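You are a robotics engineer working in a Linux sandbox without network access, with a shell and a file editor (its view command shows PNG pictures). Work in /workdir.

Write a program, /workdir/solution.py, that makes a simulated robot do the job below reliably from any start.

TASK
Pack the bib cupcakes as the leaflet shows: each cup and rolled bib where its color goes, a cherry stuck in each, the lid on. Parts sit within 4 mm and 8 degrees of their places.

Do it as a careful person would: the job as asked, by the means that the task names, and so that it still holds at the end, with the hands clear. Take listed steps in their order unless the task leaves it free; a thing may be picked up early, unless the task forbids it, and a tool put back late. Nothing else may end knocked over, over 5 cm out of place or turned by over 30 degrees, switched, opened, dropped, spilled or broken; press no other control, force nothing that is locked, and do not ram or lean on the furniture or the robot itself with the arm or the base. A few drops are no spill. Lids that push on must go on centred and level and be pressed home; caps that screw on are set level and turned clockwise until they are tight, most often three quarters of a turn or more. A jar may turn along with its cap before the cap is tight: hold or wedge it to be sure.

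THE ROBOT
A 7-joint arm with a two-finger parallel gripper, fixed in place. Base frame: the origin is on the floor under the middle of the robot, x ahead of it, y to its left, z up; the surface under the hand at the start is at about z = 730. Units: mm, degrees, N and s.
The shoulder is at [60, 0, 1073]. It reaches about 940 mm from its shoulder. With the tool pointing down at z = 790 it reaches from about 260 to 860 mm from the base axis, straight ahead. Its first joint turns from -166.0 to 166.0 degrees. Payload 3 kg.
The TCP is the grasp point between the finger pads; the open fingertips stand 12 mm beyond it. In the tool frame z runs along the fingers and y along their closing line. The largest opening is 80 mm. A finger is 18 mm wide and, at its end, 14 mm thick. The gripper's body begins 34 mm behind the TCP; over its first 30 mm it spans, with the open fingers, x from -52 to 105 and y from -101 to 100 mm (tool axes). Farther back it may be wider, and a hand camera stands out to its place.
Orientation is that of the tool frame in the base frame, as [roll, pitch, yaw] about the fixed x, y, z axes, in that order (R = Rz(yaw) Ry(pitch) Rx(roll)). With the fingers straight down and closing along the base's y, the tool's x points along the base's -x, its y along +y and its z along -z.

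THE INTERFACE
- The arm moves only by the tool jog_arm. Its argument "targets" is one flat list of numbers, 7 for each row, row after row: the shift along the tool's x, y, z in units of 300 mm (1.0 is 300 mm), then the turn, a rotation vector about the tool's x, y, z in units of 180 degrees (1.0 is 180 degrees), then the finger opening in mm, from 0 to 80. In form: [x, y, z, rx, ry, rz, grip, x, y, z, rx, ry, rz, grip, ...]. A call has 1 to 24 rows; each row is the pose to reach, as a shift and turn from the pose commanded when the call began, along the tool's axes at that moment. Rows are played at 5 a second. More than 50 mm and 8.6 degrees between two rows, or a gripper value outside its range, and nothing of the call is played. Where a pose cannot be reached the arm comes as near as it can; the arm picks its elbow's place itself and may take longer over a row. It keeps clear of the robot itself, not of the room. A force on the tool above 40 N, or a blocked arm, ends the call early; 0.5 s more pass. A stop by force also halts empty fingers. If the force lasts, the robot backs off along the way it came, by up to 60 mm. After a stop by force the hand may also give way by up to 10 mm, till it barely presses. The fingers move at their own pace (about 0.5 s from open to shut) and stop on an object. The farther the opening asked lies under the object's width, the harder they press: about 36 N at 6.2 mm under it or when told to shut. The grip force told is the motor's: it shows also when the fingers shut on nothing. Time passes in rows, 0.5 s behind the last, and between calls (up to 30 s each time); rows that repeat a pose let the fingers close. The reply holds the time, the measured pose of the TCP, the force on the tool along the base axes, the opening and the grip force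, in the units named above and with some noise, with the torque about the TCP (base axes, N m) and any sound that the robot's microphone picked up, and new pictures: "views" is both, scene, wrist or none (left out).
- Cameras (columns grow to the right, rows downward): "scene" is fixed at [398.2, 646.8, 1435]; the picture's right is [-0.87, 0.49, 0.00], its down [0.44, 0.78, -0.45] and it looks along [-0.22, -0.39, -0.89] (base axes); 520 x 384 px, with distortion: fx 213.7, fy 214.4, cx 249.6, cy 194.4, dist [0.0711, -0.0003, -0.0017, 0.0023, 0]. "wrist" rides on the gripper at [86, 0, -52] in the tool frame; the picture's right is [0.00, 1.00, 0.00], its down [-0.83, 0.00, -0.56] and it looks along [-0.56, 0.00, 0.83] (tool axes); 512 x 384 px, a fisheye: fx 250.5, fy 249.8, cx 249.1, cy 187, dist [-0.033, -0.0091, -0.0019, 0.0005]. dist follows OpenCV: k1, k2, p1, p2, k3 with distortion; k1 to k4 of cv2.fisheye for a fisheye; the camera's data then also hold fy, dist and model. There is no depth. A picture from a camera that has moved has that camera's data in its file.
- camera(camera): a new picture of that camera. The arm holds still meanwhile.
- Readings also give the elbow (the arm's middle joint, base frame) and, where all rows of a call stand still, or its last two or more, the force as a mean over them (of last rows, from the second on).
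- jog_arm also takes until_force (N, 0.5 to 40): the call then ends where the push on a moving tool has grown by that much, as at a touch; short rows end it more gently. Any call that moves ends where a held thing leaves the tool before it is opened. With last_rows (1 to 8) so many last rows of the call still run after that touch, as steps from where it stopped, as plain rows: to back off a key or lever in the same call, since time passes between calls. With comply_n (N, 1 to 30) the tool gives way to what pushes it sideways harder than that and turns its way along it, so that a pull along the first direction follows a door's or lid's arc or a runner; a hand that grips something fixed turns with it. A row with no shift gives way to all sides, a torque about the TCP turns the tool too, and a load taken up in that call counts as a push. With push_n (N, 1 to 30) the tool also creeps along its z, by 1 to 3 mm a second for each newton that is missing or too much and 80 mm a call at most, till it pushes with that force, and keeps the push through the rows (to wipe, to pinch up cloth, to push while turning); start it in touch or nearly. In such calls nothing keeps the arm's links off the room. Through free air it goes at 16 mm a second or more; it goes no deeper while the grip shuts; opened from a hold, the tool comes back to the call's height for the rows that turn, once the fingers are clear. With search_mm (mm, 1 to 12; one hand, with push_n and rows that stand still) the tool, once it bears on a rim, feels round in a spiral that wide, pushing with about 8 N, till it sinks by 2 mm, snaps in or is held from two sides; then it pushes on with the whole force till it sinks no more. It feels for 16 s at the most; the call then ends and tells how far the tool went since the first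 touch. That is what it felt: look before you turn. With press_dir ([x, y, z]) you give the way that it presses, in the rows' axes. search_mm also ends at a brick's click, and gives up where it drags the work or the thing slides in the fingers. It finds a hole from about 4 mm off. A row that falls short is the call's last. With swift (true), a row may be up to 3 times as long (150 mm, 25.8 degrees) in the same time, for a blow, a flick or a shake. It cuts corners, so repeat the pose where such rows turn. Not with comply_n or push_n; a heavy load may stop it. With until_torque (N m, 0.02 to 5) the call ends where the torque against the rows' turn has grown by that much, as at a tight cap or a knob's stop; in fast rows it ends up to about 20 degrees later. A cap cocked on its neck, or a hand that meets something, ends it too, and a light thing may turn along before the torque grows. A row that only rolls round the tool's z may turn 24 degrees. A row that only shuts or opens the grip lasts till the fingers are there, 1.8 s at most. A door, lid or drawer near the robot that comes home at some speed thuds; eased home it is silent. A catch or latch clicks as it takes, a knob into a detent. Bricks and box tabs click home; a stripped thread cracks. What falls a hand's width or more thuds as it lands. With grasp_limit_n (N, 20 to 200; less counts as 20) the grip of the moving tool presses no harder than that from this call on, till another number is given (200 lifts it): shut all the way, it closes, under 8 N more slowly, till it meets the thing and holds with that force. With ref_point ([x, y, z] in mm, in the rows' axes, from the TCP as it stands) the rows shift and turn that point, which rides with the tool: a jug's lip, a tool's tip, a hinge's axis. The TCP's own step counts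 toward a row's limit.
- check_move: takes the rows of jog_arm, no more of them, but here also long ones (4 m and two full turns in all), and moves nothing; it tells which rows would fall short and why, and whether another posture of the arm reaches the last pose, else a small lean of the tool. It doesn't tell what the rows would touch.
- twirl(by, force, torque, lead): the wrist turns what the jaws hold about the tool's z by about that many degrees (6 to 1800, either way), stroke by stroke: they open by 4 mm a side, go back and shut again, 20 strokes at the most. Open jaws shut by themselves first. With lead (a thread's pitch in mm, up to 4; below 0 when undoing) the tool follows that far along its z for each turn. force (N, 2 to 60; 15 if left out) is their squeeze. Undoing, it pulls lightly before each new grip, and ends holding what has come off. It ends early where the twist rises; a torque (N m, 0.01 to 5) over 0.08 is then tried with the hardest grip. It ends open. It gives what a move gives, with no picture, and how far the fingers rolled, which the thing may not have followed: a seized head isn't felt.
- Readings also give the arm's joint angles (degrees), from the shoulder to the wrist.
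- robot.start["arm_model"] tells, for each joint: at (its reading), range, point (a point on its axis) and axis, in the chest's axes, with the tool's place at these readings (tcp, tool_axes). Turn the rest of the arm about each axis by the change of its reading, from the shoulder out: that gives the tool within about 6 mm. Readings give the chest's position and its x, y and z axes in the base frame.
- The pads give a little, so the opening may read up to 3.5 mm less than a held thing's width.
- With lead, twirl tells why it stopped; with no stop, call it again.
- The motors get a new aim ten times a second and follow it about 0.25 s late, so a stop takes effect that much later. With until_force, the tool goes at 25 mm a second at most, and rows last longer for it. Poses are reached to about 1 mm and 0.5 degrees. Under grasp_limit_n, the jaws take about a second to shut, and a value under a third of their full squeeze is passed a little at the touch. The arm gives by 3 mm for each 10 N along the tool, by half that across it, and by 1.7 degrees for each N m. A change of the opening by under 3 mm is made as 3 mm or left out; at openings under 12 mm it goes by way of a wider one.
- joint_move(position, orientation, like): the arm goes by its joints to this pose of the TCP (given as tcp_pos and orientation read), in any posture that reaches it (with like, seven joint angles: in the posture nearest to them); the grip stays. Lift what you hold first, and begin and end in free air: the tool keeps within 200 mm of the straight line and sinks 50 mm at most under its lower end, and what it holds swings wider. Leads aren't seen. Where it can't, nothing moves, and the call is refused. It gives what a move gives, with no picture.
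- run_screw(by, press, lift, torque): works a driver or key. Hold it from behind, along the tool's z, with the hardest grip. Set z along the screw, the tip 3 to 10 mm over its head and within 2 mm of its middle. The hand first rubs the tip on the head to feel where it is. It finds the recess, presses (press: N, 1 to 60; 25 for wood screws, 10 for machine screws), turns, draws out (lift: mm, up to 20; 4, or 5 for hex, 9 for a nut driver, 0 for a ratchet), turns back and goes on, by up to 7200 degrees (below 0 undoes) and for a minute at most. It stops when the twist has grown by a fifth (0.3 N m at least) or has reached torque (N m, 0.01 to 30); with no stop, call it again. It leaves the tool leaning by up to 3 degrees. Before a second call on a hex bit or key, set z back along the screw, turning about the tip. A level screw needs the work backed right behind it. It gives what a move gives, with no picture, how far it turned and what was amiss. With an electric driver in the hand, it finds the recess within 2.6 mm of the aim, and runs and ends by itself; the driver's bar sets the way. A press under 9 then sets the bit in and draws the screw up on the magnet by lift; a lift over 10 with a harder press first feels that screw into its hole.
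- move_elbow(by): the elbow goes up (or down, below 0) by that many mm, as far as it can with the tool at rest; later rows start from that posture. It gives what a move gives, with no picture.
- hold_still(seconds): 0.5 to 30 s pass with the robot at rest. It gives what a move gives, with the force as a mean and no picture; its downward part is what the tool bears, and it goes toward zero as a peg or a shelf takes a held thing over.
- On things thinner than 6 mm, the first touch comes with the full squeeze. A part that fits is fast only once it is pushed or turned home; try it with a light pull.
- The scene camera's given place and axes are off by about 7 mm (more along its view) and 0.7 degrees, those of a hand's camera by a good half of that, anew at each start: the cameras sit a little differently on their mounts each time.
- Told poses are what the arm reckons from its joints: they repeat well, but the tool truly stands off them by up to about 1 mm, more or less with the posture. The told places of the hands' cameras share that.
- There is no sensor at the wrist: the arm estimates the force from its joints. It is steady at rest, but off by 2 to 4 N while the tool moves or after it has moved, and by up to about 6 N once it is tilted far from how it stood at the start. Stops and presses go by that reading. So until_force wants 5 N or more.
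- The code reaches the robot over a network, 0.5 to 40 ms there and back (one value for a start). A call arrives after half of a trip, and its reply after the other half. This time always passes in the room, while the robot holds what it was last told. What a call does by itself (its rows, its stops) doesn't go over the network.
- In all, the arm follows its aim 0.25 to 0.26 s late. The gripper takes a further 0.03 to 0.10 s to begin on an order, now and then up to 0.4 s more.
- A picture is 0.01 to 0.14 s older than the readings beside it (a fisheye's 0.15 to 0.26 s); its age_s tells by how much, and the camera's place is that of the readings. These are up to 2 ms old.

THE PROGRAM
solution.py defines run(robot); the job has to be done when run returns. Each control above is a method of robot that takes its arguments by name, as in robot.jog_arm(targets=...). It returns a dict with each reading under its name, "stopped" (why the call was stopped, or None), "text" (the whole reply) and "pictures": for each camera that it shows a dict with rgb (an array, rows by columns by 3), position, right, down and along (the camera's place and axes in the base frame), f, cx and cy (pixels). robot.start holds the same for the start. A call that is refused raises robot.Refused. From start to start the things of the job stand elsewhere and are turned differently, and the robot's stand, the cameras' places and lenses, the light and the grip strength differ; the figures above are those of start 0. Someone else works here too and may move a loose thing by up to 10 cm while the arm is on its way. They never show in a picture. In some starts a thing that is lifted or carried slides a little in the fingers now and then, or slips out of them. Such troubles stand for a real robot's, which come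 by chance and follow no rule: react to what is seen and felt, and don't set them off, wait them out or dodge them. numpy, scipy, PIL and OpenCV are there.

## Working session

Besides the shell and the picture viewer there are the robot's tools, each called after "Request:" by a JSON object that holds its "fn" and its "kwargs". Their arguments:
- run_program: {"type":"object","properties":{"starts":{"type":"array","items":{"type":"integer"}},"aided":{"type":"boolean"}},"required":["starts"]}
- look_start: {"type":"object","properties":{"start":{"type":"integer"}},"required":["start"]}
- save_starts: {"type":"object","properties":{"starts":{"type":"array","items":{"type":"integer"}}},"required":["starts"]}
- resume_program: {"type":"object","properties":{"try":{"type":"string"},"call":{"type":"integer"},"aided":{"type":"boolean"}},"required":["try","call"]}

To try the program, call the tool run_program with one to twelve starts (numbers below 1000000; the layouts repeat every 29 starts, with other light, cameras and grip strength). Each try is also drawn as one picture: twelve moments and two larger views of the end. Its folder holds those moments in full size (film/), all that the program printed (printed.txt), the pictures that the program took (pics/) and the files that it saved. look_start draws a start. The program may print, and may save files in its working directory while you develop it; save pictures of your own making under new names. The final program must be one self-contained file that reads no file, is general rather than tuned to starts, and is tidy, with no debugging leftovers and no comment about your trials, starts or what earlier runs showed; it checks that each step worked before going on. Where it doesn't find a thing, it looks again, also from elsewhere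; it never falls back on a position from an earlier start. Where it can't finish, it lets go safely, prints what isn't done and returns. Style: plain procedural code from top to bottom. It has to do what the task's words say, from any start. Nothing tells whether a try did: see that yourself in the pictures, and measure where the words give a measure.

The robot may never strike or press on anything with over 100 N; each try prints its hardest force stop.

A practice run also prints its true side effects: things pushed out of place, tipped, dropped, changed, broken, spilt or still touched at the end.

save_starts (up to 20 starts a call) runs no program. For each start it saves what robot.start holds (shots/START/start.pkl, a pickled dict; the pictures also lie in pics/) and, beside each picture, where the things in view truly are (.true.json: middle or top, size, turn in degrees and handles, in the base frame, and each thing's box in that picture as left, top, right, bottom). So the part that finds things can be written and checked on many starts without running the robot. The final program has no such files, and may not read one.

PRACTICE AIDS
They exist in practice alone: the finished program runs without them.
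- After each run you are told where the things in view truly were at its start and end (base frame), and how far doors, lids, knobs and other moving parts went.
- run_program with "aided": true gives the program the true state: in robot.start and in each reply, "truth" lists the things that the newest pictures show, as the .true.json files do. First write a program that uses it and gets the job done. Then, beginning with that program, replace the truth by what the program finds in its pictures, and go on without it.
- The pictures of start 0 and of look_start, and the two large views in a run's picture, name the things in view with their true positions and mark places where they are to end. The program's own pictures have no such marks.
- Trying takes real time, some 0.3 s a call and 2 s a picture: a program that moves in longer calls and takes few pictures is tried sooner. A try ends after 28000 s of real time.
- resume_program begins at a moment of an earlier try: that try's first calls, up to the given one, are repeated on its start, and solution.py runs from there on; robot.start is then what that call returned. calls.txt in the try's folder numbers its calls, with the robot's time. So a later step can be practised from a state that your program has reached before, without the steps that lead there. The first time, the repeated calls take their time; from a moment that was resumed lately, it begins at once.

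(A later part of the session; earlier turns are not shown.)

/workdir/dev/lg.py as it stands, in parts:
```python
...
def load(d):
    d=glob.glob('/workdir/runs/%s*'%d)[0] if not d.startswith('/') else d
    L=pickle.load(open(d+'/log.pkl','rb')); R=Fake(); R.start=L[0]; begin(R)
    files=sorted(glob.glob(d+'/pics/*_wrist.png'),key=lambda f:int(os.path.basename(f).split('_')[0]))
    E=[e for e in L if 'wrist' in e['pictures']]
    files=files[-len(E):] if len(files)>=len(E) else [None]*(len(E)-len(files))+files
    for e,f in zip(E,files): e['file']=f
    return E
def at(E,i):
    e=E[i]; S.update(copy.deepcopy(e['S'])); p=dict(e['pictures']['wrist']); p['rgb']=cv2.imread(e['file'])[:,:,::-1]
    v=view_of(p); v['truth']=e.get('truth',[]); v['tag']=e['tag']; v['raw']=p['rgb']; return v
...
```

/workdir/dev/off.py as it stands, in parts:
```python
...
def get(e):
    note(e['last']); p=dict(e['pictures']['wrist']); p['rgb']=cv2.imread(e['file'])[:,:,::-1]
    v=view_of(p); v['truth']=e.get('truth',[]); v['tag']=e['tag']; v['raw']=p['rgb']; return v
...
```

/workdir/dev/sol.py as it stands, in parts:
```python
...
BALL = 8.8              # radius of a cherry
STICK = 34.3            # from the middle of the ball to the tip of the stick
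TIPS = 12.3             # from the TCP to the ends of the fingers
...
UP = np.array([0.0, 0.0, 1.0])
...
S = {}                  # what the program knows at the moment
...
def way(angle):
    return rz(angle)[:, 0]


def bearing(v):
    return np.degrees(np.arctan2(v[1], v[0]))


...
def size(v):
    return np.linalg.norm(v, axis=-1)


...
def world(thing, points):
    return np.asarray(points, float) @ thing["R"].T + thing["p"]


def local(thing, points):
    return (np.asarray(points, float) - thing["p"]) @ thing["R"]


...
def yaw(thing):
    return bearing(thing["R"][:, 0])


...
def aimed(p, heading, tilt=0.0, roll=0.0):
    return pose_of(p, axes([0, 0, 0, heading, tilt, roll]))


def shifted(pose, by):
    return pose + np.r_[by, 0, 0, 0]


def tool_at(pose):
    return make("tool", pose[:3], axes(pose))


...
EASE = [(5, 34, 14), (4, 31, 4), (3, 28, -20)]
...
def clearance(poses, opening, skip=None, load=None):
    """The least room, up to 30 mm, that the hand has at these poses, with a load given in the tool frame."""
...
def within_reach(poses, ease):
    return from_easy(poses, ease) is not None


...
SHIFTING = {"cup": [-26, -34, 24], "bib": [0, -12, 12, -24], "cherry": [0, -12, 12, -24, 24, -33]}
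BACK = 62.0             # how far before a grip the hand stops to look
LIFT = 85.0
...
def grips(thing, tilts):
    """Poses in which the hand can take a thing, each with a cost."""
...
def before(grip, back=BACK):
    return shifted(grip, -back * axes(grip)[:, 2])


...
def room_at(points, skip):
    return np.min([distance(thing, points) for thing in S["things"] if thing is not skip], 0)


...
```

```bash
cd /workdir/dev; python lg.py 034_start230 3 1.2 1 81 82 83; cp a.png b.png; python - <<'E'
from lg import *
E=load('034_start230'); at(E,84)
L=pickle.load(open('/workdir/runs/034_start230/log.pkl','rb')); S.update(copy.deepcopy(L[303]['S']))
c=[t for t in S['things'] if t['kind']=='cherry' and not t.get('packed')][0]
print(c['p'],bearing(c['p']),size(c['p'][:2]),'axis',bearing(c['R'][:,2]),'in tray',local(S['tray'],c['p']),local(S['tray'],world(c,-UP*STICK)),'tray yaw',yaw(S['tray']),room_at(c['p'],c))
for cost,g in sorted(grips(c,SHIFTING['cherry']),key=lambda o:o[0]):
    r=[clearance([before(g,b) for b in (0,4,8,13,20,30,45,BACK)],o,skip=c) for o in (34,26,23)]
    if max(r)>0: print(g.round(),np.round(r,1),[within_reach([before(g),g,shifted(g,UP*LIFT)],e) for e in EASE],within_reach([before(g,30),g,shifted(g,UP*30)],EASE[2]))
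E
```

```text
[845.2 411.6 743.8] 25.96390729690479 940.124231719103 axis 31.012688111321726 in tray [ 56.9 154.4  13.8] [ 48.8 121.8   6.6] tray yaw -44.90467250106053 18.010037332992443
[848. 414. 749.  43.  -0.   0.] [1.2 1.4 1.4] [False, False, False] False
[848. 414. 749. 223.  -0.   0.] [1.2 1.4 1.4] [False, False, False] False
[848. 414. 750. 223. -12.   0.] [1.2 1.4 1.4] [False, False, False] False
[848. 414. 750.  43.  12.   0.] [1.2 1.4 1.4] [False, False, False] False
[841. 412. 749. -13.  -0.   0.] [-2.2 -0.1  0.7] [False, False, False] False
[841. 412. 749. 167.  -0.   0.] [-2.2 -0.1  0.7] [False, False, False] False
[848. 414. 751. 223. -24.  -0.] [1.6 1.8 1.8] [False, False, False] False
[848. 414. 751.  43.  24.   0.] [1.6 1.8 1.8] [False, False, False] False
[848. 414. 752. 223. -33.   0.] [1.1 1.1 1.1] [False, False, False] False
```

View /workdir/dev/b.png

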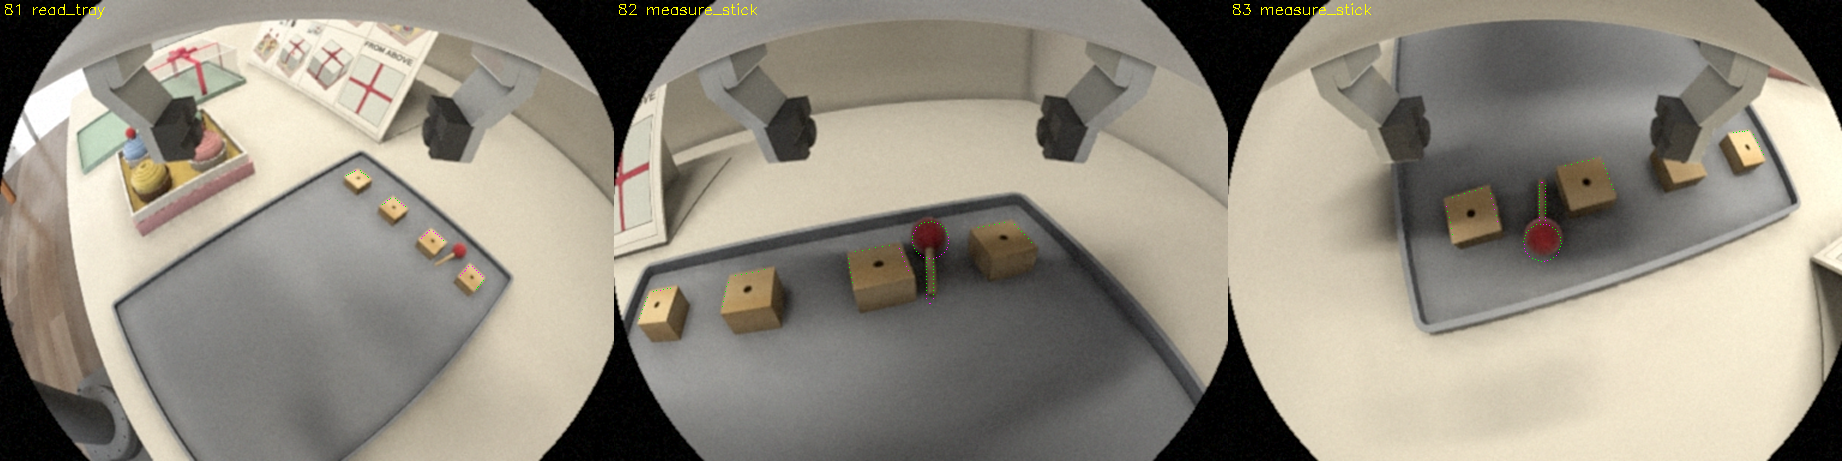

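```bash
cd /workdir/dev; cat > q28.py <<'E'
from lg import *
E=load('034_start230'); at(E,84)
L=pickle.load(open('/workdir/runs/034_start230/log.pkl','rb')); S.update(copy.deepcopy(L[303]['S']))
c=[t for t in S['things'] if t['kind']=='cherry' and not t.get('packed')][0]
print(S['arm']['range'].tolist())
for h in (26,45):
  for r in (930,940,950,965):
    print(h,r,[next((t for t in range(0,70,2) if within_reach([before(g,b),g,shifted(g,UP*l)],e)),None) if 1 else 0 for e in () for b,l in ()] or [next((t for t in range(0,70,2) for g in [aimed(way(26)*r+UP*750,h,t)] if within_reach([before(g,b),g,shifted(g,UP*l)],e)),None) for e in (EASE[0],EASE[2]) for b,l in ((62,85),(30,30))])
out=[]
for h,tilt,aside,rise in itertools.product(range(15,76,6),range(24,60,6),(-4,0,3,6),(1.6,3.5,5.5)):
    low = TIPS*np.cos(np.radians(tilt))+9*abs(np.sin(np.radians(tilt)))
    g=aimed(c['p']+UP*(low+rise-BALL)+way(h)*aside,h,tilt); l=local(tool_at(g),c['p'])
    r=clearance([before(g,b) for b in (0,4,8,13,20,30)],23,skip=c)
    if r>0.3 and abs(l[0])<7.5 and l[2]<10.5: out.append((round(r,1),h,tilt,aside,rise,l.round(1).tolist()))
for o in sorted(out,reverse=True)[:25]: print(o)
E
python q28.py
```

```text
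[[-164.0, 164.0], [-99.0, 99.0], [-164.0, 164.0], [6.0, 174.0], [-164.0, 164.0], [-33.0, 179.0], [-209.0, 119.0]]
26 930 [None, None, 32, 32]
26 940 [None, None, 42, 42]
26 950 [None, None, None, None]
26 965 [None, None, None, None]
45 930 [None, None, 34, 34]
45 940 [None, None, 48, 46]
45 950 [None, None, None, None]
45 965 [None, None, None, None]
(np.float64(2.7), 45, 24, 3, 5.5, [7.5, -0.0, 9.4])
(np.float64(1.8), 45, 24, 3, 3.5, [6.6, -0.0, 7.5])
(np.float64(1.7), 45, 24, 3, 1.6, [5.9, -0.0, 5.8])
(np.float64(1.0), 45, 30, 0, 5.5, [5.9, -0.0, 10.3])
(np.float64(0.8), 51, 24, 3, 5.5, [7.5, -0.0, 9.4])
(np.float64(0.7), 39, 24, 3, 5.5, [7.5, -0.0, 9.4])
```

```bash
cd /workdir/dev; python - <<'E'
from lg import *
for d in sorted(glob.glob('/workdir/runs/0[23]*')):
    if not os.path.exists(d+'/log.pkl'): continue
    L=pickle.load(open(d+'/log.pkl','rb'))
    for i,e in enumerate(L):
        if i and 'S' in e and e['S'].get('load') is not None and ('left the tool' in str(e.get('stopped')) or (e.get('gripper_width',9)<1 and e['S']['load']['kind']=='cherry' and L[i-1].get('gripper_width',9)>1)):
            old=[t['p'] for t in e['S']['things'] if t['kind']==e['S']['load']['kind']]
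            new=None
            for f in L[i+1:i+60]:
                n=[t['p'].round() for t in f['S']['things'] if t['kind']==e['S']['load']['kind'] and all(size(t['p']-o)>8 for o in old)]
                if n: new=n; break
            print(os.path.basename(d),i,e['tag'],e['S']['load']['kind'],'tilt %.0f'%e['S']['pose'][4],e['tcp_pos'],'w',e['gripper_width'],'->',new, new and (size(new[0][:2]-e['tcp_pos'][:2])).round())
E
```

```text
021_start64 163 pack_round/bring bib tilt 0 [394.6, 406.2, 868.0] w 22.3 -> None None
026_start121 416 take cherry tilt -39 [561.1, 337.2, 836.4] w 0.0 -> [array([542., 373., 744.])] 41.0
029_start177 191 bring cherry tilt 0 [445.8, 465.3, 856.4] w 0.0 -> [array([658., 577., 803.])] 240.0
032_start176 180 take bib tilt 0 [538.8, 373.1, 864.5] w 0.0 -> [array([535., 387., 753.])] 14.0
032_start176 198 lay_out bib tilt -0 [568.3, 283.9, 803.0] w 0.0 -> [array([556., 248., 753.])] 38.0
033_start215 168 take bib tilt -0 [531.1, 247.3, 864.3] w 27.2 -> [array([529., 247., 734.])] 2.0
033_start215 343 lay_out cherry tilt 0 [554.0, 271.6, 763.4] w 0.0 -> [array([555., 272., 758.])] 1.0
033_start217 138 take bib tilt 0 [645.0, 102.8, 864.0] w 29.1 -> [array([647., 102., 734.])] 2.0
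034_start223 191 take cherry tilt -0 [764.3, 299.4, 857.0] w 4.7 -> [array([176., 807., 741.])] 777.0
034_start223 192 recover cherry tilt -0 [764.4, 299.5, 857.0] w 0.0 -> [array([176., 807., 741.])] 777.0
034_start225 30 take insert tilt -0 [100.2, 693.3, 857.3] w 0.0 -> [array([100., 693., 750.])] 0.0
034_start225 195 take bib tilt -0 [502.7, 408.3, 864.0] w 40.0 -> [array([503., 410., 734.])] 2.0
034_start225 228 take cherry tilt 0 [625.2, 534.1, 797.8] w 12.2 -> [array([529., 551., 739.])] 98.0
034_start225 229 recover cherry tilt 0 [625.2, 534.1, 797.8] w 0.6 -> [array([529., 551., 739.])] 98.0
034_start231 161 bring bib tilt 0 [621.4, 486.1, 865.1] w 0.0 -> [array([652., 445., 734.])] 51.0
```

```bash
cd /workdir; wc -l src/*; cat src/a_head.py src/b_move.py
```

```text
  152 src/a_head.py
  248 src/b_move.py
  371 src/c_see.py
  429 src/d_find.py
  540 src/e_job.py
 1740 total
"""Pack the bib cupcakes: insert, four cups, four rolled bibs, four cherries, lid.

Units are mm, degrees and N. A tool pose is [x, y, z, heading, tilt, roll]. A thing is a dict with its
kind, its colour, its place p and its axes R. The place is the middle of its foot (of the ball, for a cherry).
"""
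import collections
import functools
import itertools
import time

import cv2
import numpy as np
from scipy.spatial.transform import Rotation

# The leaflet's plan, seen from the heart on the box: place in the box (x right, y back), cup, bib.
PLAN = [((-40.5, -40.5), "brown", "green"), ((40.5, -40.5), "white", "blue"),
        ((-40.5, 40.5), "white", "pink"), ((40.5, 40.5), "brown", "yellow")]
TASKS = [("insert", None, (0, 0))] + [("cup", cup, place) for place, cup, _ in PLAN] \
    + [("bib", bib, place) for place, _, bib in PLAN] + [("cherry", "red", place) for place, _, _ in PLAN] \
    + [("lid", None, (0, 0))]

TABLE = 730.0
TRAY_FLOOR = TABLE + 5
BOX_FLOOR = 4.0         # heights above the foot of the box
BOX_SHOULDER = 22.0
BOX_TOP = 36.0
PLATE = 20.0            # top of the insert's plate above its foot
BALL = 8.8              # radius of a cherry
STICK = 34.3            # from the middle of the ball to the tip of the stick
TIPS = 12.3             # from the TCP to the ends of the fingers
HOLDERS = [(x, 135.5) for x in (-87, -29, 29, 87)]      # the cherries' blocks on the tray
ROUND = ("cup", "bib", "cherry")
MIDDLE = {"insert": 24, "lid": 48, "cup": 19, "bib": 28, "cherry": 0}       # above the thing's place

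UP = np.array([0.0, 0.0, 1.0])
FLIP = np.diag([-1.0, 1.0, -1.0])

S = {}                  # what the program knows at the moment


class Trouble(Exception):
    """A step did not work out."""


# ---------------------------------------------------------------- geometry

def turn(vector):
    return Rotation.from_rotvec(vector, degrees=True).as_matrix()


def rz(angle):
    c, s = np.cos(np.radians(angle)), np.sin(np.radians(angle))
    return np.array([[c, -s, 0], [s, c, 0], [0, 0, 1]])


def way(angle):
    return rz(angle)[:, 0]


def bearing(v):
    return np.degrees(np.arctan2(v[1], v[0]))


def wrap(angle, period=360):
    return (angle + period / 2) % period - period / 2


def size(v):
    return np.linalg.norm(v, axis=-1)


def unit(v):
    return v / (size(v)[..., None] + 1e-12)


def between(a, b):
    return np.degrees(np.arccos(np.clip(unit(a) @ unit(b), -1, 1)))


def align(a, b):
    """The shortest turn that takes direction a to direction b."""
    axis = np.cross(a, b)
    return turn(between(a, b) * (unit(axis) if size(axis) > 1e-9 else way(bearing(a) + 90)))


def grid(*values):
    return np.array(list(itertools.product(*values)), float)


def make(kind, p, R=np.eye(3), colour=None):
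    return {"kind": kind, "colour": colour, "p": np.array(p, float), "R": np.array(R, float)}


def world(thing, points):
    return np.asarray(points, float) @ thing["R"].T + thing["p"]


def local(thing, points):
    return (np.asarray(points, float) - thing["p"]) @ thing["R"]


def middle_of(thing):
    return world(thing, UP * MIDDLE.get(thing["kind"], 0))


def lean(thing):
    return between(thing["R"][:, 2], UP)


def yaw(thing):
    return bearing(thing["R"][:, 0])


def name(thing):
    return " ".join(filter(None, [thing["colour"] if thing["kind"] in ("cup", "bib") else None, thing["kind"]]))


def axes(pose):
    """The tool's axes. The camera trails the heading; a positive tilt points the fingers along it."""
    return rz(pose[3]) @ turn([pose[5], -pose[4], 0]) @ FLIP


def pose_of(p, R, near=None):
    """The pose of a tool frame, with the heading wound to where the last joint has room."""
    near = bearing(p) + 45 if near is None else near
    q = Rotation.from_matrix(R @ FLIP).as_quat()
    heading = near + wrap(2 * np.degrees(np.arctan2(q[2], q[3])) - near)
    swing = Rotation.from_matrix(rz(-heading) @ R @ FLIP).as_rotvec(degrees=True)
    return np.r_[p, heading, -swing[1], swing[0]]


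def aimed(p, heading, tilt=0.0, roll=0.0):
    return pose_of(p, axes([0, 0, 0, heading, tilt, roll]))


def shifted(pose, by):
    return pose + np.r_[by, 0, 0, 0]


def tool_at(pose):
    return make("tool", pose[:3], axes(pose))


def inside(frame, thing):
    """A copy of a thing in the frame of another."""
    return dict(thing, p=local(frame, thing["p"]), R=frame["R"].T @ thing["R"])


def outside(frame, thing):
    """A copy in the base frame of a thing that is given in the frame of another."""
    return dict(thing, p=world(frame, thing["p"]), R=frame["R"] @ thing["R"])


# ---------------------------------------------------------------- the arm and the room it needs

# Least room to the joints' limits, least bend of the elbow and of the wrist: from easy postures to tight ones.
EASE = [(5, 34, 14), (4, 31, 4), (3, 28, -20)]


def arm(joints):
    """Place, axes and Jacobian of the tool at these joint angles."""
    model = S["arm"]
    R, shift, lines, points = np.eye(3), np.zeros(3), [], []
    for axis, cross, point, angle in zip(model["axis"], model["cross"], model["point"],
                                         np.radians(joints - model["at"])):
        lines.append(R @ axis)
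        points.append(R @ point + shift)
        r = np.eye(3) + np.sin(angle) * cross + (1 - np.cos(angle)) * cross @ cross
        shift, R = shift + R @ (point - r @ point), R @ r
    p, lines = R @ model["tcp"] + shift, np.array(lines)
    return p, R @ model["tool"], np.vstack([np.cross(lines, p - np.array(points)).T, 200 * lines.T])


def posture(joints):
    low, high = S["arm"]["range"].T
    return np.array([np.minimum(joints - low, high - joints).min(), joints[3], joints[5]])


def follow(joints, poses, ease):
    """The joint angles after following the poses; None if the arm gets tighter on the way than ease allows."""
    least = np.minimum(ease, posture(joints) - 3)
    for pose in poses:
        goal = axes(pose)
        for _ in range(6):
            p, R, J = arm(joints)
            miss = np.r_[pose[:3] - p, 200 * Rotation.from_matrix(goal @ R.T).as_rotvec()]
            if size(miss) < 1:
                break
            joints = joints + np.degrees(J.T @ np.linalg.solve(J @ J.T + 25 * np.eye(6), miss))
        if size(miss) >= 1 or (posture(joints) < least).any():
            return None
    return joints if (posture(joints) >= ease).all() else None


@functools.lru_cache
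def hand_points(opening):
    """Points on the hand in the tool frame, a margin round each, and which of them are on the fingers."""
    body = [grid([-20, 0, 20], range(-100, 101, 10), [-34]), grid([-30, 30], range(-100, 101, 25), [-64, -100]),
            grid([-52, -36], [-21, 0, 21], [-37, -75])]
    body += [grid([x], [-18, 0, 18], [z]) for x, z in ((100, -42), (110, -56), (115, -72), (86, -48), (72, -55), (45, -62))]
    fingers = []
    for z, inner, outer in (TIPS, 0, 14.2), (8, 0, 14.2), (3, 0, 14.2), (-6, 0, 15), (-20, 4, 26), (-30, 8, 34):
        y = opening / 2 + np.linspace(inner, outer, 4)
        fingers.append(grid([-9, -3, 3, 9], np.r_[y, -y], [z]))
    body, fingers = np.vstack(body), np.vstack(fingers)
    margin = np.r_[np.zeros(len(fingers)), np.full(len(body), 3), 60, 65, 80]
    return np.vstack([fingers, body, grid([0], [0], [-120, -170, -220])]), margin, margin == 0


def frame_of(half_x, half_y, thick, height):
    return [((s * (half_x - thick / 2), 0, height / 2), (thick / 2, half_y, height / 2)) for s in (-1, 1)] + \
           [((0, s * (half_y - thick / 2), height / 2), (half_x, thick / 2, height / 2)) for s in (-1, 1)]


# The solids of each kind: middle and half sizes of a block, or middle, radius and half height of a cylinder.
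SOLIDS = {
    "box": frame_of(84.5, 84.5, 6.1, BOX_SHOULDER) + frame_of(81, 81, 2.6, BOX_TOP),
    "insert": [((0, 0, 10), (77.2, 77.2, 10)), ((0, 0, 34), (12, 1, 14))],
    "lid": [((0, 0, 39), (84.5, 84.5, 39)), ((0, 0, 87), (8, 8, 9)), ((0, 0, 82), (33, 7, 4)),
            ((0, 0, 82), (7, 33, 4))],
    "cup": [((0, 0, 28.5), (27.5, 9.5)), ((0, 0, 9.5), (24.5, 9.5))],
    "bib": [((0, 0, 23), (24, 23)), ((0, 0, 48.5), (20, 3)), ((0, 0, 53), (13, 1.5)), ((0, 0, 54), (6, 1.7))],
    "cherry": [((0, 0, 0), (BALL, BALL)), ((0, 0, -STICK / 2), (2, STICK / 2))],
    "tray": [((x, y, 12.5), (11.5, 11.5, 7.5)) for x, y in HOLDERS] + frame_of(130, 185, 5, 13),
    "leaflet": [((0, 155, -40), (213, 160, 43))],
}


def distance(thing, points):
    """Distance of each point from a thing; below 0 inside it."""
    points, nearest = local(thing, points), np.inf
    for middle, half in SOLIDS[thing["kind"]]:
        d = points - middle
        if len(half) == 2:
            d = np.stack([size(d[..., :2]), d[..., 2]], -1)
        d = abs(d) - half
        nearest = np.minimum(nearest, size(np.maximum(d, 0)) + np.minimum(d.max(-1), 0))
    return nearest


@functools.lru_cache
def corners(kind):
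    """Points spread over the outside of a kind of thing, in its own frame."""
    points = []
    for middle, half in SOLIDS[kind]:
        if len(half) == 2:
            points += [middle + way(a) * half[0] + UP * z for a in range(0, 360, 30) for z in (-half[1], half[1])]
        else:
            points += list(middle + grid(*(np.linspace(-1, 1, 2 + int(h / 10)) for h in half[:2]), [-1, 1]) * half)
    return np.array(points)


def shell(thing):
    return world(thing, corners(thing["kind"]))


def clearance(poses, opening, skip=None, load=None):
    """The least room, up to 30 mm, that the hand has at these poses, with a load given in the tool frame."""
    points, margin, fingers = hand_points(opening)
    if load is not None:
        extra = shell(load)
        points, margin, fingers = np.vstack([points, extra]), np.pad(margin, (0, len(extra))), np.pad(fingers, (0, len(extra)))
    points = np.vstack([points @ axes(pose).T + pose[:3] for pose in poses])
    margin, fingers = np.tile(margin, len(poses)), np.tile(fingers, len(poses))
    room = min(30, (points[:, 2] - margin - TRAY_FLOOR)[~fingers].min())
    for thing in S["things"]:
        low, high = shell(thing).min(0), shell(thing).max(0)
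        near = (abs(points - (low + high) / 2) - (high - low) / 2).max(1) < room + margin + 1
        if thing is not skip and near.any():
            room = min(room, (distance(thing, points[near]) - margin[near]).min())
    return room


def steps(start, stops, length=45.0):
    """Rows of poses from the start through the stops."""
    rows = []
    for stop in stops:
        d = stop - start
        count = int(np.ceil(max(size(d[:3]) / length, (abs(d[3]) + size(d[4:])) / 8, 1e-3)))
        rows += [start + d * (i + 1) / count for i in range(count)]
        start = stop
    return rows


def route(start, joints, goal, opening, load, ease, then=()):
    """Stops of a free way to the goal, and the joint angles at the end of the poses that follow it; or None."""
    need = min(12, clearance([start], opening, load=load) - 1, clearance([goal], opening, load=load) - 1)
    for rise in 0, 40, 110:
        top = max(start[2], goal[2]) + rise
        up, over = (np.r_[pose[:2], top, pose[3:]] for pose in (start, goal))
        middle = (up + over) / 2 * [1, 1, 1, 1, 0, 0]
        reach = np.clip(min(size(up[:2]), size(over[:2])), 480, 620)
        near = [np.r_[unit(pose[:2]) * reach, pose[2:4], 0, 0] for pose in (up, over)]
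        for stops in [up, over, goal], [up, middle, over, goal], [up, *near, over, goal]:
            end = follow(joints, steps(start, stops + list(then)), ease)
            if end is not None and clearance(steps(start, stops, 20), opening, load=load) >= need:
                return stops, end
    return None


def from_easy(poses, ease):
    """The joint angles after following the poses from an easy posture; None if they are out of reach."""
    home = aimed(way(bearing(poses[0])) * 560 + UP * 950, poses[0][3])
    joints = np.array([bearing(home), 5, 0, 125, 0, 45, bearing(home) - home[3]], float)
    return follow(joints, steps(home, poses, 90), ease)


def within_reach(poses, ease):
    return from_easy(poses, ease) is not None


# ---------------------------------------------------------------- moving

def note(reply):
    """Take over the readings of a reply."""
    R = Rotation.from_euler("xyz", reply["orientation"], degrees=True).as_matrix()
    S["joints"] = np.array(reply["joint angles"], float)
    near = S["pose"][3] if "pose" in S else S["joints"][0] + S["joints"][2] - S["joints"][6]
    S["pose"] = pose_of(np.array(reply["tcp_pos"], float), R, near)
    S["width"], S["squeeze"] = reply["gripper_width"], reply["grasp_force"]
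    return reply


def play(stops, length=45.0, **options):
    """Move through the stops. Returns why the arm stopped early, or None."""
    rows = steps(S["pose"], stops, length)
    while rows:
        part, rows = rows[:23], rows[23:]
        p, R, targets = S["pose"][:3], axes(S["pose"]), []
        for pose in part + part[-1:]:
            twist = Rotation.from_matrix(R.T @ axes(pose)).as_rotvec() / np.pi
            targets += [*(R.T @ (pose[:3] - p) / 300), *twist, S["opening"]]
        reply = S["robot"].jog_arm(targets=[float(t) for t in targets], **options)
        S["pose"] = part[-1] if not reply["stopped"] else min(part, key=lambda r: size(r[:3] - reply["tcp_pos"]))
        if note(reply)["stopped"]:
            return reply["stopped"]
    return None


def set_grip(opening, **options):
    S["opening"] = float(opening)
    note(S["robot"].jog_arm(targets=[0, 0, 0, 0, 0, 0, S["opening"]] * 3, **options))


def move(stops):
    """Move through free air."""
    why = play(stops, 45 if S["load"] is None else 30)
    if why:
        raise Trouble("the arm stopped: %s" % why)


def feel_to(goal, short=2.5):
    """Move slowly to a pose until something is in the way. Returns whether the hand came within a distance of it.

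    The felt force wavers, so a stop counts only if a second go gets no farther.
    """
    left, last = size(goal[:3] - S["pose"][:3]), np.inf
    while left > short and last - left > 2.5:
        play([goal], max(2, left / 21), until_force=6)
        left, last = size(goal[:3] - S["pose"][:3]), left
    return left <= short


def square_up():
    """High over the table, bring the arm back into its plane, from which it drifts as the hand turns."""
    pose = S["pose"]
    if abs(S["joints"][2]) > 15 and S["load"] is None and pose[2] > TABLE + 190:
        joints = from_easy([pose], EASE[1])
        if joints is not None:
            orientation = Rotation.from_matrix(axes(pose)).as_euler("xyz", degrees=True)
            note(S["robot"].joint_move(position=pose[:3].tolist(), orientation=orientation.tolist(), like=joints.tolist()))


def over_work(p):
    """Whether a place is over or near the part of the table that the job takes up. Farther out there may be a wall."""
    return S["area"] is None or cv2.pointPolygonTest(S["area"], (float(p[0]), float(p[1])), True) > -110


def travel(goals, then=()):
    """Go to the first of the goals to which there is a free way, and from which the given poses can follow."""
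    span = S["opening"] if S["load"] is None else S["width"]
    for ease in EASE:
        for goal in goals:
            if over_work(goal) and clearance([goal], span, load=S["load"]) > 2 and within_reach([goal, *then], ease):
                found = route(S["pose"], S["joints"], goal, span, S["load"], ease, then)
                if found:
                    move(found[0])
                    return True
    return False


def begin(robot):
    model, chest = robot.start["arm_model"], np.array(robot.start["chest position"])
    S.clear()
    S.update(robot=robot, things=[], load=None, opening=80.0, lens=np.zeros(6), calibrated=False, front=False,
             lost=None, area=None, failures=collections.Counter())
    S["arm"] = {"at": np.array(model["at"]), "range": np.array(model["range"]), "axis": np.array(model["axis"]),
                "cross": [np.cross(np.eye(3), axis) for axis in model["axis"]],
                "point": model["point"] + chest, "tcp": model["tcp"] + chest, "tool": np.array(model["tool_axes"]).T}
    note(robot.start)
```

```bash
cd /workdir; cat src/e_job.py | head -420
```

```text
# ---------------------------------------------------------------- taking and setting down

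# For each kind: tilts of the hand and openings to take it with, grip force, widths that show it is held, how far it
# may sit off along and about the tool's axes, opening that lets it go, how far over its seat it is looked at, how far
# it may be left to sink by itself, and the step between the turns in which it may sit.
HANDLING = {
    "insert": {"tilts": [0, -10, -20, 10], "openings": [34], "force": 30, "widths": (0.3, 4.5),
               "play": (3, 0.5, 3, 1, 4, 1), "release": 20, "hover": 42, "drop": 0, "step": 180},
    "cup": {"tilts": [0, -8, -16, 8, 16], "openings": [20, 15], "force": 24, "widths": (0.6, 8),
            "play": (1, 0.5, 2, 1, 3, 0.5), "release": 13, "hover": 42, "drop": 2, "step": 15},
    "bib": {"tilts": [0, -8, -16, 8, 16], "openings": [68, 58], "force": 24, "widths": (38, 50),
            "play": (1, 0.3, 2, 0.5, 3, 0.01), "release": 55, "hover": 44, "drop": 7, "step": 15},
    "cherry": {"tilts": [0, -15, 15, -30, 27, 38], "openings": [34, 26, 23], "force": 20, "widths": (13, 19),
               "play": (0.7, 0.5, 1.5, 3, 3, 3), "release": 28, "hover": 38, "drop": 7, "step": 15},
    "lid": {"tilts": [0, 8, 14, 20, 25, 30, -10], "openings": [40], "force": 200, "widths": (14, 20),
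            "play": (2, 0.5, 2, 1, 3, 1), "release": 34, "hover": 66, "drop": 0, "step": 90},
}
# Tilts of the hand for a thing that lies on its side: to set it upright, and only to lay it elsewhere.
RIGHTING = {"cup": [-48, -43, -53], "bib": [-41, -46, -36], "cherry": [-39, -45, -33, -51]}
SHIFTING = {"cup": [-26, -34, 24], "bib": [0, -12, 12, -24], "cherry": [0, -12, 12, -24, 24, -33]}
BACK = 62.0             # how far before a grip the hand stops to look
LIFT = 85.0


def lying(thing):
    return lean(thing) > 45


def in_block(thing):
    return thing["kind"] == "cherry" and not lying(thing) and size(blocks() - thing["p"]).min() < 8


def perched(thing):
    """Whether a round thing rests on something else than the tray or the table."""
    return thing["p"][2] > rested(thing)["p"][2] + 6


def grips(thing, tilts):
    """Poses in which the hand can take a thing, each with a cost."""
    kind, options = thing["kind"], []
    if kind == "cherry" and lying(thing):
        for tilt, angle, back, aside, rise in itertools.product(tilts, (0, -12, 12, -24, 24, -44, 44), (0, 180), (0, -4, 4),
                                                                (1.6, 3.5, 5.5) if perched(thing) else (1.6,)):
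            astride = tilt > 0 if back else tilt < 0        # the fingertips then stand on both sides of the stick
            if (not astride or abs(angle) < 30) and (abs(tilt) < 35 or not (back or aside)) and (abs(tilt) < 15 or rise < 4):
                heading = bearing(thing["R"][:, 2]) + angle + back
                low = TIPS * np.cos(np.radians(tilt)) + 9 * abs(np.sin(np.radians(tilt)))
                pose = aimed(thing["p"] + UP * (low + rise - BALL) + way(heading) * aside, heading, tilt)
                options.append((abs(tilt - tilts[0]) / 8 + abs(angle) / 12 + abs(aside) / 3 + rise / 2, pose))
        return options
    turns = [(abs(tilt) / 10, heading, tilt) for tilt in tilts for heading in range(0, 360, HANDLING[kind]["step"])]
    if kind in ROUND and lying(thing):
        thing = posed(thing, middle_of(thing), bearing(thing["R"][:, 2]), lean(thing))
        turns = [(number / 2, heading, tilt + sign * lean(thing)) for number, tilt in enumerate(tilts)
                 for heading, sign in ((0, 1), (180, -1)) if abs(tilt + sign * lean(thing)) < (60 if kind == "cup" else 100)]
    for cost, heading, tilt in turns:
        R = thing["R"] @ axes([0, 0, 0, heading, tilt, 0])
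        if kind == "cup":
            for side in -1, 1:
                wall = world(thing, UP * 37.5 + side * 26 * way(heading + 90) - way(heading) * tilt / 10)
                options.append((cost, pose_of(wall, turn(-9.5 * side * thing["R"] @ way(heading)) @ R)))
        else:
            heights = {"insert": (PLATE + 19, PLATE + 27), "bib": (45, 49.5), "cherry": (2,), "lid": (99.8,)}[kind]
            options += [(cost + 4 * number, pose_of(world(thing, UP * height), R)) for number, height in enumerate(heights)]
    return options


def in_hand(thing, pose):
    """A thing in the frame of the tool; a round one is turned about its axis to face as the tool does."""
    load = inside(tool_at(pose), thing)
    if load["kind"] in ROUND:
        load["R"] = align(-UP, load["R"][:, 2]) @ FLIP
    return load


def seat_pose(load, goal):
    R = goal["R"] @ load["R"].T
    return pose_of(goal["p"] - R @ load["p"], R)


def tightness(room):
    return 0.3 * max(0, 10 - room)


def plan_drop(load, goals, start, joints, ease, least):
    """The number of the best of the goals that the arm can bring its load to; None if there is none."""
    how, options = HANDLING[load["kind"]], []
    for number, goal in enumerate(goals):
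        seat = seat_pose(load, goal)
        room = clearance([shifted(seat, UP * how["drop"])], how["release"])
        if room > least:
            options.append((tightness(room) * 3 + abs(seat[3] - start[3]) / 200, number, seat))
    for _, number, seat in sorted(options, key=lambda option: option[0]):
        hover = shifted(seat, UP * how["hover"])
        if within_reach([hover, seat], ease) and route(start, joints, hover, how["widths"][1], load, ease, [seat]):
            return number
    return None


def before(grip, back=BACK):
    return shifted(grip, -back * axes(grip)[:, 2])


def plan_grip(thing, tilts, goals, eases=EASE, least=1.0):
    """The best grip and opening from which the thing can be brought to one of the goals; None if there is none."""
    how, options = HANDLING[thing["kind"]], []
    for cost, grip in grips(thing, tilts):
        shut = clearance([grip], np.mean(how["widths"]), skip=thing)
        for number, opening in enumerate(how["openings"]) if shut > least else []:
            room = clearance([before(grip, back) for back in (0, 4, 8, 13, 20, 30, 45, BACK)], opening, skip=thing)
            if room > least:
                options.append((cost + number + tightness(min(room, shut)) + 4 * (room < 2.5)
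                                + abs(grip[3] - S["pose"][3]) / 100, grip, opening))
            if room > 7:
                break
    for ease in eases:
        for _, grip, opening in sorted(options, key=lambda option: option[0]):
            lifted = shifted(grip, UP * LIFT)
            if within_reach([before(grip), grip, lifted], ease):
                found = route(S["pose"], S["joints"], before(grip), opening, None, ease, [grip, lifted])
                forget(thing)
                works = found and (not goals or plan_drop(in_hand(thing, grip), goals, lifted, found[1], ease, 2) is not None)
                S["things"].append(thing)
                if works:
                    return grip, opening
    return None


def check_near(thing, view):
    """Measure a thing again from close by, and make sure that its neighbours are where they were."""
    if thing["kind"] == "cherry":
        thing["p"] = search(dict(thing, R=np.eye(3)), [view], 12)[0]["p"]
    share = refit(thing, [view], 8)
    if share < 0.4 or (thing["kind"] in ROUND and share + (showing(thing, [view]) or 0) < 0.95):
        raise Trouble("the %s is not where it was" % name(thing))
    if thing["kind"] == "cherry" and follow_up(S["tray"], [view]) and in_block(thing):
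        across = view["tool"]["R"][:, 1]        # gripped beside its hole, the stick would bind
        off = blocks()[size(blocks() - thing["p"]).argmin()] - thing["p"]
        thing["p"] = thing["p"] + across * np.clip(off @ across, -1.5, 1.5)
    for other in S["things"]:
        if other["kind"] in ("cup", "bib") and not other.get("packed") and size(other["p"] - thing["p"]) < 170:
            seen = showing(other, [view])
            if seen is not None and seen < 0.25:
                raise Trouble("the %s has moved" % name(other))


def lifts_tray(cherry):
    """Draw a gripped cherry a little way out of its block, and see whether the block comes along."""
    first = look()
    pixels = project(first, cherry["p"] + grid(range(-24, 25, 2), range(-24, 25, 2), [-26]))
    play([shifted(S["pose"], UP * 10)], 2.5)
    one, two = (sample((shade(view, "wood") + shade(view, "brown")) * first["open"], pixels) for view in (first, look()))
    return np.minimum(one, two).sum() > 0.8 * np.maximum(one, two).sum()


def take(thing, tilts, goals):
    """Go to a thing, look at it once more, grip it and lift it."""
    how, looked = HANDLING[thing["kind"]], None
    for _ in range(5):
        found = plan_grip(thing, tilts, goals)
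        if found is None:
            raise Trouble("no way to take the %s" % name(thing))
        grip, S["opening"] = found
        if looked is not None and size(before(grip)[:3] - looked[:3]) < 7 and abs(grip - looked)[3:].max() < 7:
            break
        if not travel([before(grip)], [grip]):
            raise Trouble("no way to the %s" % name(thing))
        looked = S["pose"]
        check_near(thing, look())
    else:
        raise Trouble("the %s does not stay in its place" % name(thing))
    move([before(grip)])
    if not feel_to(grip, 6 if thing["kind"] == "lid" else 2.5):
        play([before(grip)])
        raise Trouble("the hand met something on its way to the %s" % name(thing))
    set_grip(0, grasp_limit_n=how["force"])
    if not how["widths"][0] < S["width"] < how["widths"][1]:
        set_grip(found[1])
        play([before(grip)])
        raise Trouble("the grip on the %s failed" % name(thing))
    load = in_hand(thing, S["pose"])
    centred = [0, 1] if thing["kind"] == "cup" else [1]
    load["p"][centred] = in_hand(thing, grip)["p"][centred]
    if in_block(thing) and lifts_tray(thing):
        play([grip], 2)
        set_grip(found[1])
        play([before(grip)])
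        raise Trouble("the cherry binds in its block")
    forget(thing)
    S["load"], S["taken"], S["lost"] = load, grip, None
    play([shifted(S["pose"], UP * 16)], 4)
    check_grip()
    move([shifted(grip, UP * LIFT)])


def holding():
    low, high = HANDLING[S["load"]["kind"]]["widths"]
    return low < S["width"] < high and S["squeeze"] > 10


def check_grip():
    if not holding():
        raise Trouble("the %s has slipped out of the hand" % name(S["load"]))


def measure_load(jammed=False):
    """Look how the load sits in the hand. Returns the picture, for what it shows beside the load.

    One picture tells little about depth, so a round thing keeps its depth unless it has plainly slid or turned.
    """
    check_grip()
    view, load, kind = look(), S["load"], S["load"]["kind"]
    tool, spread = view["tool"], np.array(HANDLING[kind]["play"])
    best = outside(tool, load)
    least = fit(best, [view], spread * ([0.005, 1, 1, 1, 0.005, 1] if kind in ROUND else 1), 4, tool) + 0.18
    if least < 0.5 or (kind == "cherry" and (jammed or size(local(tool, best["p"]) - load["p"]) > 1.7)):
        best, least = outside(tool, load), 0.35
    for angle, x, z in itertools.product((0, -12, 12), (0, -4, 4), (0, 5)):
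        if least > (0.85 if kind == "cherry" else 0.75):
            break
        held = outside(tool, outside(make("slide", [x, 0, z], turn([0, angle, 0])), load))
        if kind == "cherry":
            fit(held, [view], spread * [1, 1, 1, 0.005, 0.005, 0.005], 6, tool)
            aim_stick(held, [view], fan(range(0, 13 + abs(angle), 2), 2) @ held["R"].T)
        share = fit(held, [view], spread, 4, tool)
        if share > least:
            best, least = held, share + 0.12
    S["load"] = in_hand(best, S["pose"])
    if kind != "lid":
        cover(view, shell(best))
    return view


def lower(seat, kind):
    """Lower the load to its seat, feeling for what is in the way. Returns whether it got there."""
    how = HANDLING[kind]
    move([shifted(seat, UP * how["hover"])])
    for _ in range(how["drop"]):
        if min(clearance([seat], opening) for opening in (S["width"], how["release"])) < 1.2:
            seat = shifted(seat, UP)
    beyond = {"insert": 3, "lid": 3, "cup": -1.3}.get(kind, 0)
    play([shifted(seat, -UP * beyond)], max(2, how["hover"] / 21), until_force=6)
    if S["pose"][2] < seat[2] + 3:
        return True
    check_grip()
    move([shifted(S["pose"], UP * 10)])
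    return False


def bring(task):
    """Carry the load over its place, look again at both and lower it until it sits."""
    kind, number, jams = task[0], None, 0
    for _ in range(8):
        check_grip()
        for ease in EASE:
            number = plan_drop(S["load"], goals_of(task), S["pose"], S["joints"], ease, 0.5) if number is None else number
        if number is None:
            raise Trouble("no way to set the %s down" % name(S["load"]))
        planned = seat_pose(S["load"], goals_of(task)[number])
        if not travel([shifted(planned, UP * HANDLING[kind]["hover"])], [planned]):
            raise Trouble("no way to carry the %s" % name(S["load"]))
        view = measure_load(jams > 0)
        if not track_box([view], 5) and (kind != "insert" or jams):
            find_box()
            number = None
            continue
        if kind == "cup":
            follow_up(S["insert"], [view])
        seat = seat_pose(S["load"], goals_of(task)[number])
        if size(seat[:3] - planned[:3]) < 6:
            aside = way(seat[3] + (0, 0, 0, 180, 90, -90)[jams % 6]) * (jams > 1) * (2.2 if kind == "cherry" else 1.4)
            if lower(shifted(seat, aside), kind):
                return
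            jams += 1
    raise Trouble("the %s does not go into its place" % name(S["load"]))


def let_go(place, task=None):
    """Open the fingers and draw the hand up. Returns the thing, which is entered at a place as packed or loose."""
    thing, S["load"] = dict(S["load"], p=place["p"], R=place["R"], packed=task), None
    S["things"].append(thing)
    if thing["kind"] not in ROUND:
        keep(thing)
    set_grip(max(HANDLING[thing["kind"]]["release"], S["width"] + 9))
    play([before(S["pose"], 14) if lying(thing) else shifted(S["pose"], UP * 16)], 4)
    move([shifted(S["pose"], UP * 35)])
    return thing


def set_down(seat):
    """Lower the load from above a pose until it rests, and let it go."""
    feel_to(shifted(seat, -UP))
    return let_go(outside(tool_at(S["pose"]), S["load"]))


def put_back():
    """Set the load down where it was taken; if there is no way there, where it is."""
    seat = S["taken"]
    if not travel([shifted(seat, UP * up) for up in (40, 70)], [seat]):
        seat = shifted(S["pose"], UP * (TABLE - shell(outside(tool_at(S["pose"]), S["load"]))[:, 2].min()))
    S["lost"] = set_down(seat)


# ---------------------------------------------------------------- things that lie on their side

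def room_at(points, skip):
    return np.min([distance(thing, points) for thing in S["things"] if thing is not skip], 0)


def lay_out(thing):
    """Lay a thing on a free part of the tray, with its foot towards the robot. Returns it as it lies there."""
    take(thing, SHIFTING[thing["kind"]], None)
    load, held = S["load"], outside(tool_at(S["pose"]), S["load"])
    spots = world(S["tray"], grid(range(-80, 81, 20), range(-140, 81, 20), [5 + BALL]))
    costs = abs(size(spots[:, :2]) - 620) - 8 * np.minimum(room_at(spots, None), 80)
    for spot, angle in itertools.product(spots[costs.argsort()[:6]], (20, 45, -5, 70)):
        place = dict(held, R=rz(bearing(spot) + angle - bearing(held["R"][:, 2])) @ held["R"])
        place["p"] = spot - place["R"][:, 2] * MIDDLE[thing["kind"]]
        seat = seat_pose(load, rested(place))
        if clearance([seat], HANDLING[thing["kind"]]["release"]) > 2 and travel([shifted(seat, UP * 40)], [seat]):
            return set_down(seat)
    raise Trouble("no place to lay the %s down" % name(thing))


def sweep(cherry):
    """With the shut fingers, push a cherry that lies against something out into the open."""
    ball, tip, options = cherry["p"], world(cherry, -UP * STICK), []
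    least = min(BALL, room_at(ball, cherry)) - 0.7
    for heading, length in itertools.product(yaw(S["tray"]) + np.arange(0, 360, 15), (16, 24, 34, 44)):
        path = np.linspace(2, length, 12)[:, None] * way(heading)
        room = room_at(ball + path, cherry)
        if room.min() > least:
            cost = length / 8 - min(room[-1], 34) + 6 * (room_at(tip + path, cherry).min() < 1)
            for angle, aside, outward in itertools.product(range(0, 360, 90), (0, -3, 3), (0, 14)):
                R = turn(outward * way(bearing(ball) - 90)) @ axes([0, 0, 0, heading + angle, 0, 0])
                half, low = (14.2 if angle % 180 else 9), 9 * abs(R[2, 0]) + 14.2 * abs(R[2, 1])
                tips = ball - way(heading) * (BALL + half + 3 + outward / 7) + way(heading + 90) * aside + UP * (low + 1.4)
                options.append((cost + half / 3 + abs(aside) + outward / 2, pose_of(tips - TIPS * R[:, 2], R),
                                way(heading) * (length + 3)))
    for _, start, push in sorted(options, key=lambda option: option[0]):
        end, over = shifted(start, push), shifted(start, UP * 50)
        if clearance(steps(start, [end], 4), 0, skip=cherry) > 1.2 and clearance(steps(over, [start], 5), 0) > 0.5:
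            S["opening"] = 0.0
            if travel([over], [start, end]):
                if feel_to(start, 1.5):
                    feel_to(end)
                play([shifted(S["pose"], UP * 12 - unit(push) * 3)], 4)
                move([shifted(S["pose"], UP * 40)])
                cherry["p"] = ball + push
                return cherry
    raise Trouble("the cherry cannot be freed")


def make_ready(thing, task):
    """Measure a thing that lies on its side, and shift it until the hand can take it so as to set it upright."""
    kind = thing["kind"]
    for attempt in range(6):
        if attempt or kind != "cherry":
            examine(thing)
        if kind == "cherry" and lying(thing):
            measure_stick(thing)
        if not lying(thing) or plan_grip(thing, RIGHTING[kind], goals_of(task), EASE[:2 + attempt // 2], 3.0):
            return thing
        if kind == "cherry" and not perched(thing) and not plan_grip(thing, SHIFTING[kind], None, EASE, 3.0):
            thing = sweep(thing)
        else:
            thing = lay_out(thing)
    raise Trouble("no way to set the %s upright" % name(thing))


# ---------------------------------------------------------------- the steps of the leaflet

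def packed():
    return {thing["packed"]: thing for thing in S["things"] if thing.get("packed")}


def open_tasks():
    return [task for task in TASKS if task not in packed()]


def under(task):
    """The packed thing that takes a cup, bib or cherry."""
    kind = {"cup": "insert", "bib": "cup", "cherry": "bib"}[task[0]]
    return next(thing for done, thing in packed().items() if done[0] == kind and done[2] in (task[2], (0, 0)))


def goals_of(task):
    """The place of a thing in the box, in each of the turns in which it may sit there."""
    kind, box = task[0], S["box"]
    if kind == "cherry":
        p = world(under(task), UP * 55.5) + UP * 11.2
    elif kind in ROUND:
        holes = world(S["insert"], grid([-40.5, 40.5], [-40.5, 40.5], [0]))
        p = holes[size(holes - world(box, [*task[2], 0])).argmin()]
        p[2] = TABLE + BOX_FLOOR + (3 if kind == "bib" else 0)
    else:
        p = world(box, UP * (BOX_FLOOR if kind == "insert" else BOX_SHOULDER))
    return [make("goal", p, rz(yaw(box) + angle)) for angle in range(0, 360, HANDLING[kind]["step"])]


def sits(thing, task):
    """Whether a thing is in its place."""
    goal = dict(thing, **{key: goals_of(task)[0][key] for key in "pR"})
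    askew = 0 if thing["kind"] in ROUND else abs(wrap(yaw(thing) - yaw(goal), HANDLING[thing["kind"]]["step"]))
    return size(middle_of(thing) - middle_of(goal)) < 3.8 and max(lean(thing), askew) < 7.5


def inspect():
    """A picture of the box from above, which is measured again in it."""
    S["opening"] = 80.0
    box = S["box"]
    nearest = np.clip(S["pose"][3] - bearing(box["p"]), -30, 110)
    views = visit(overlook(box["p"] + UP * 60, 95, 0, [nearest, 45, 0]))
    if not track_box(views) and not S["lid"].get("packed"):
        find_box()
        views = visit(overlook(box["p"] + UP * 60, 95, 0))
    return views
```

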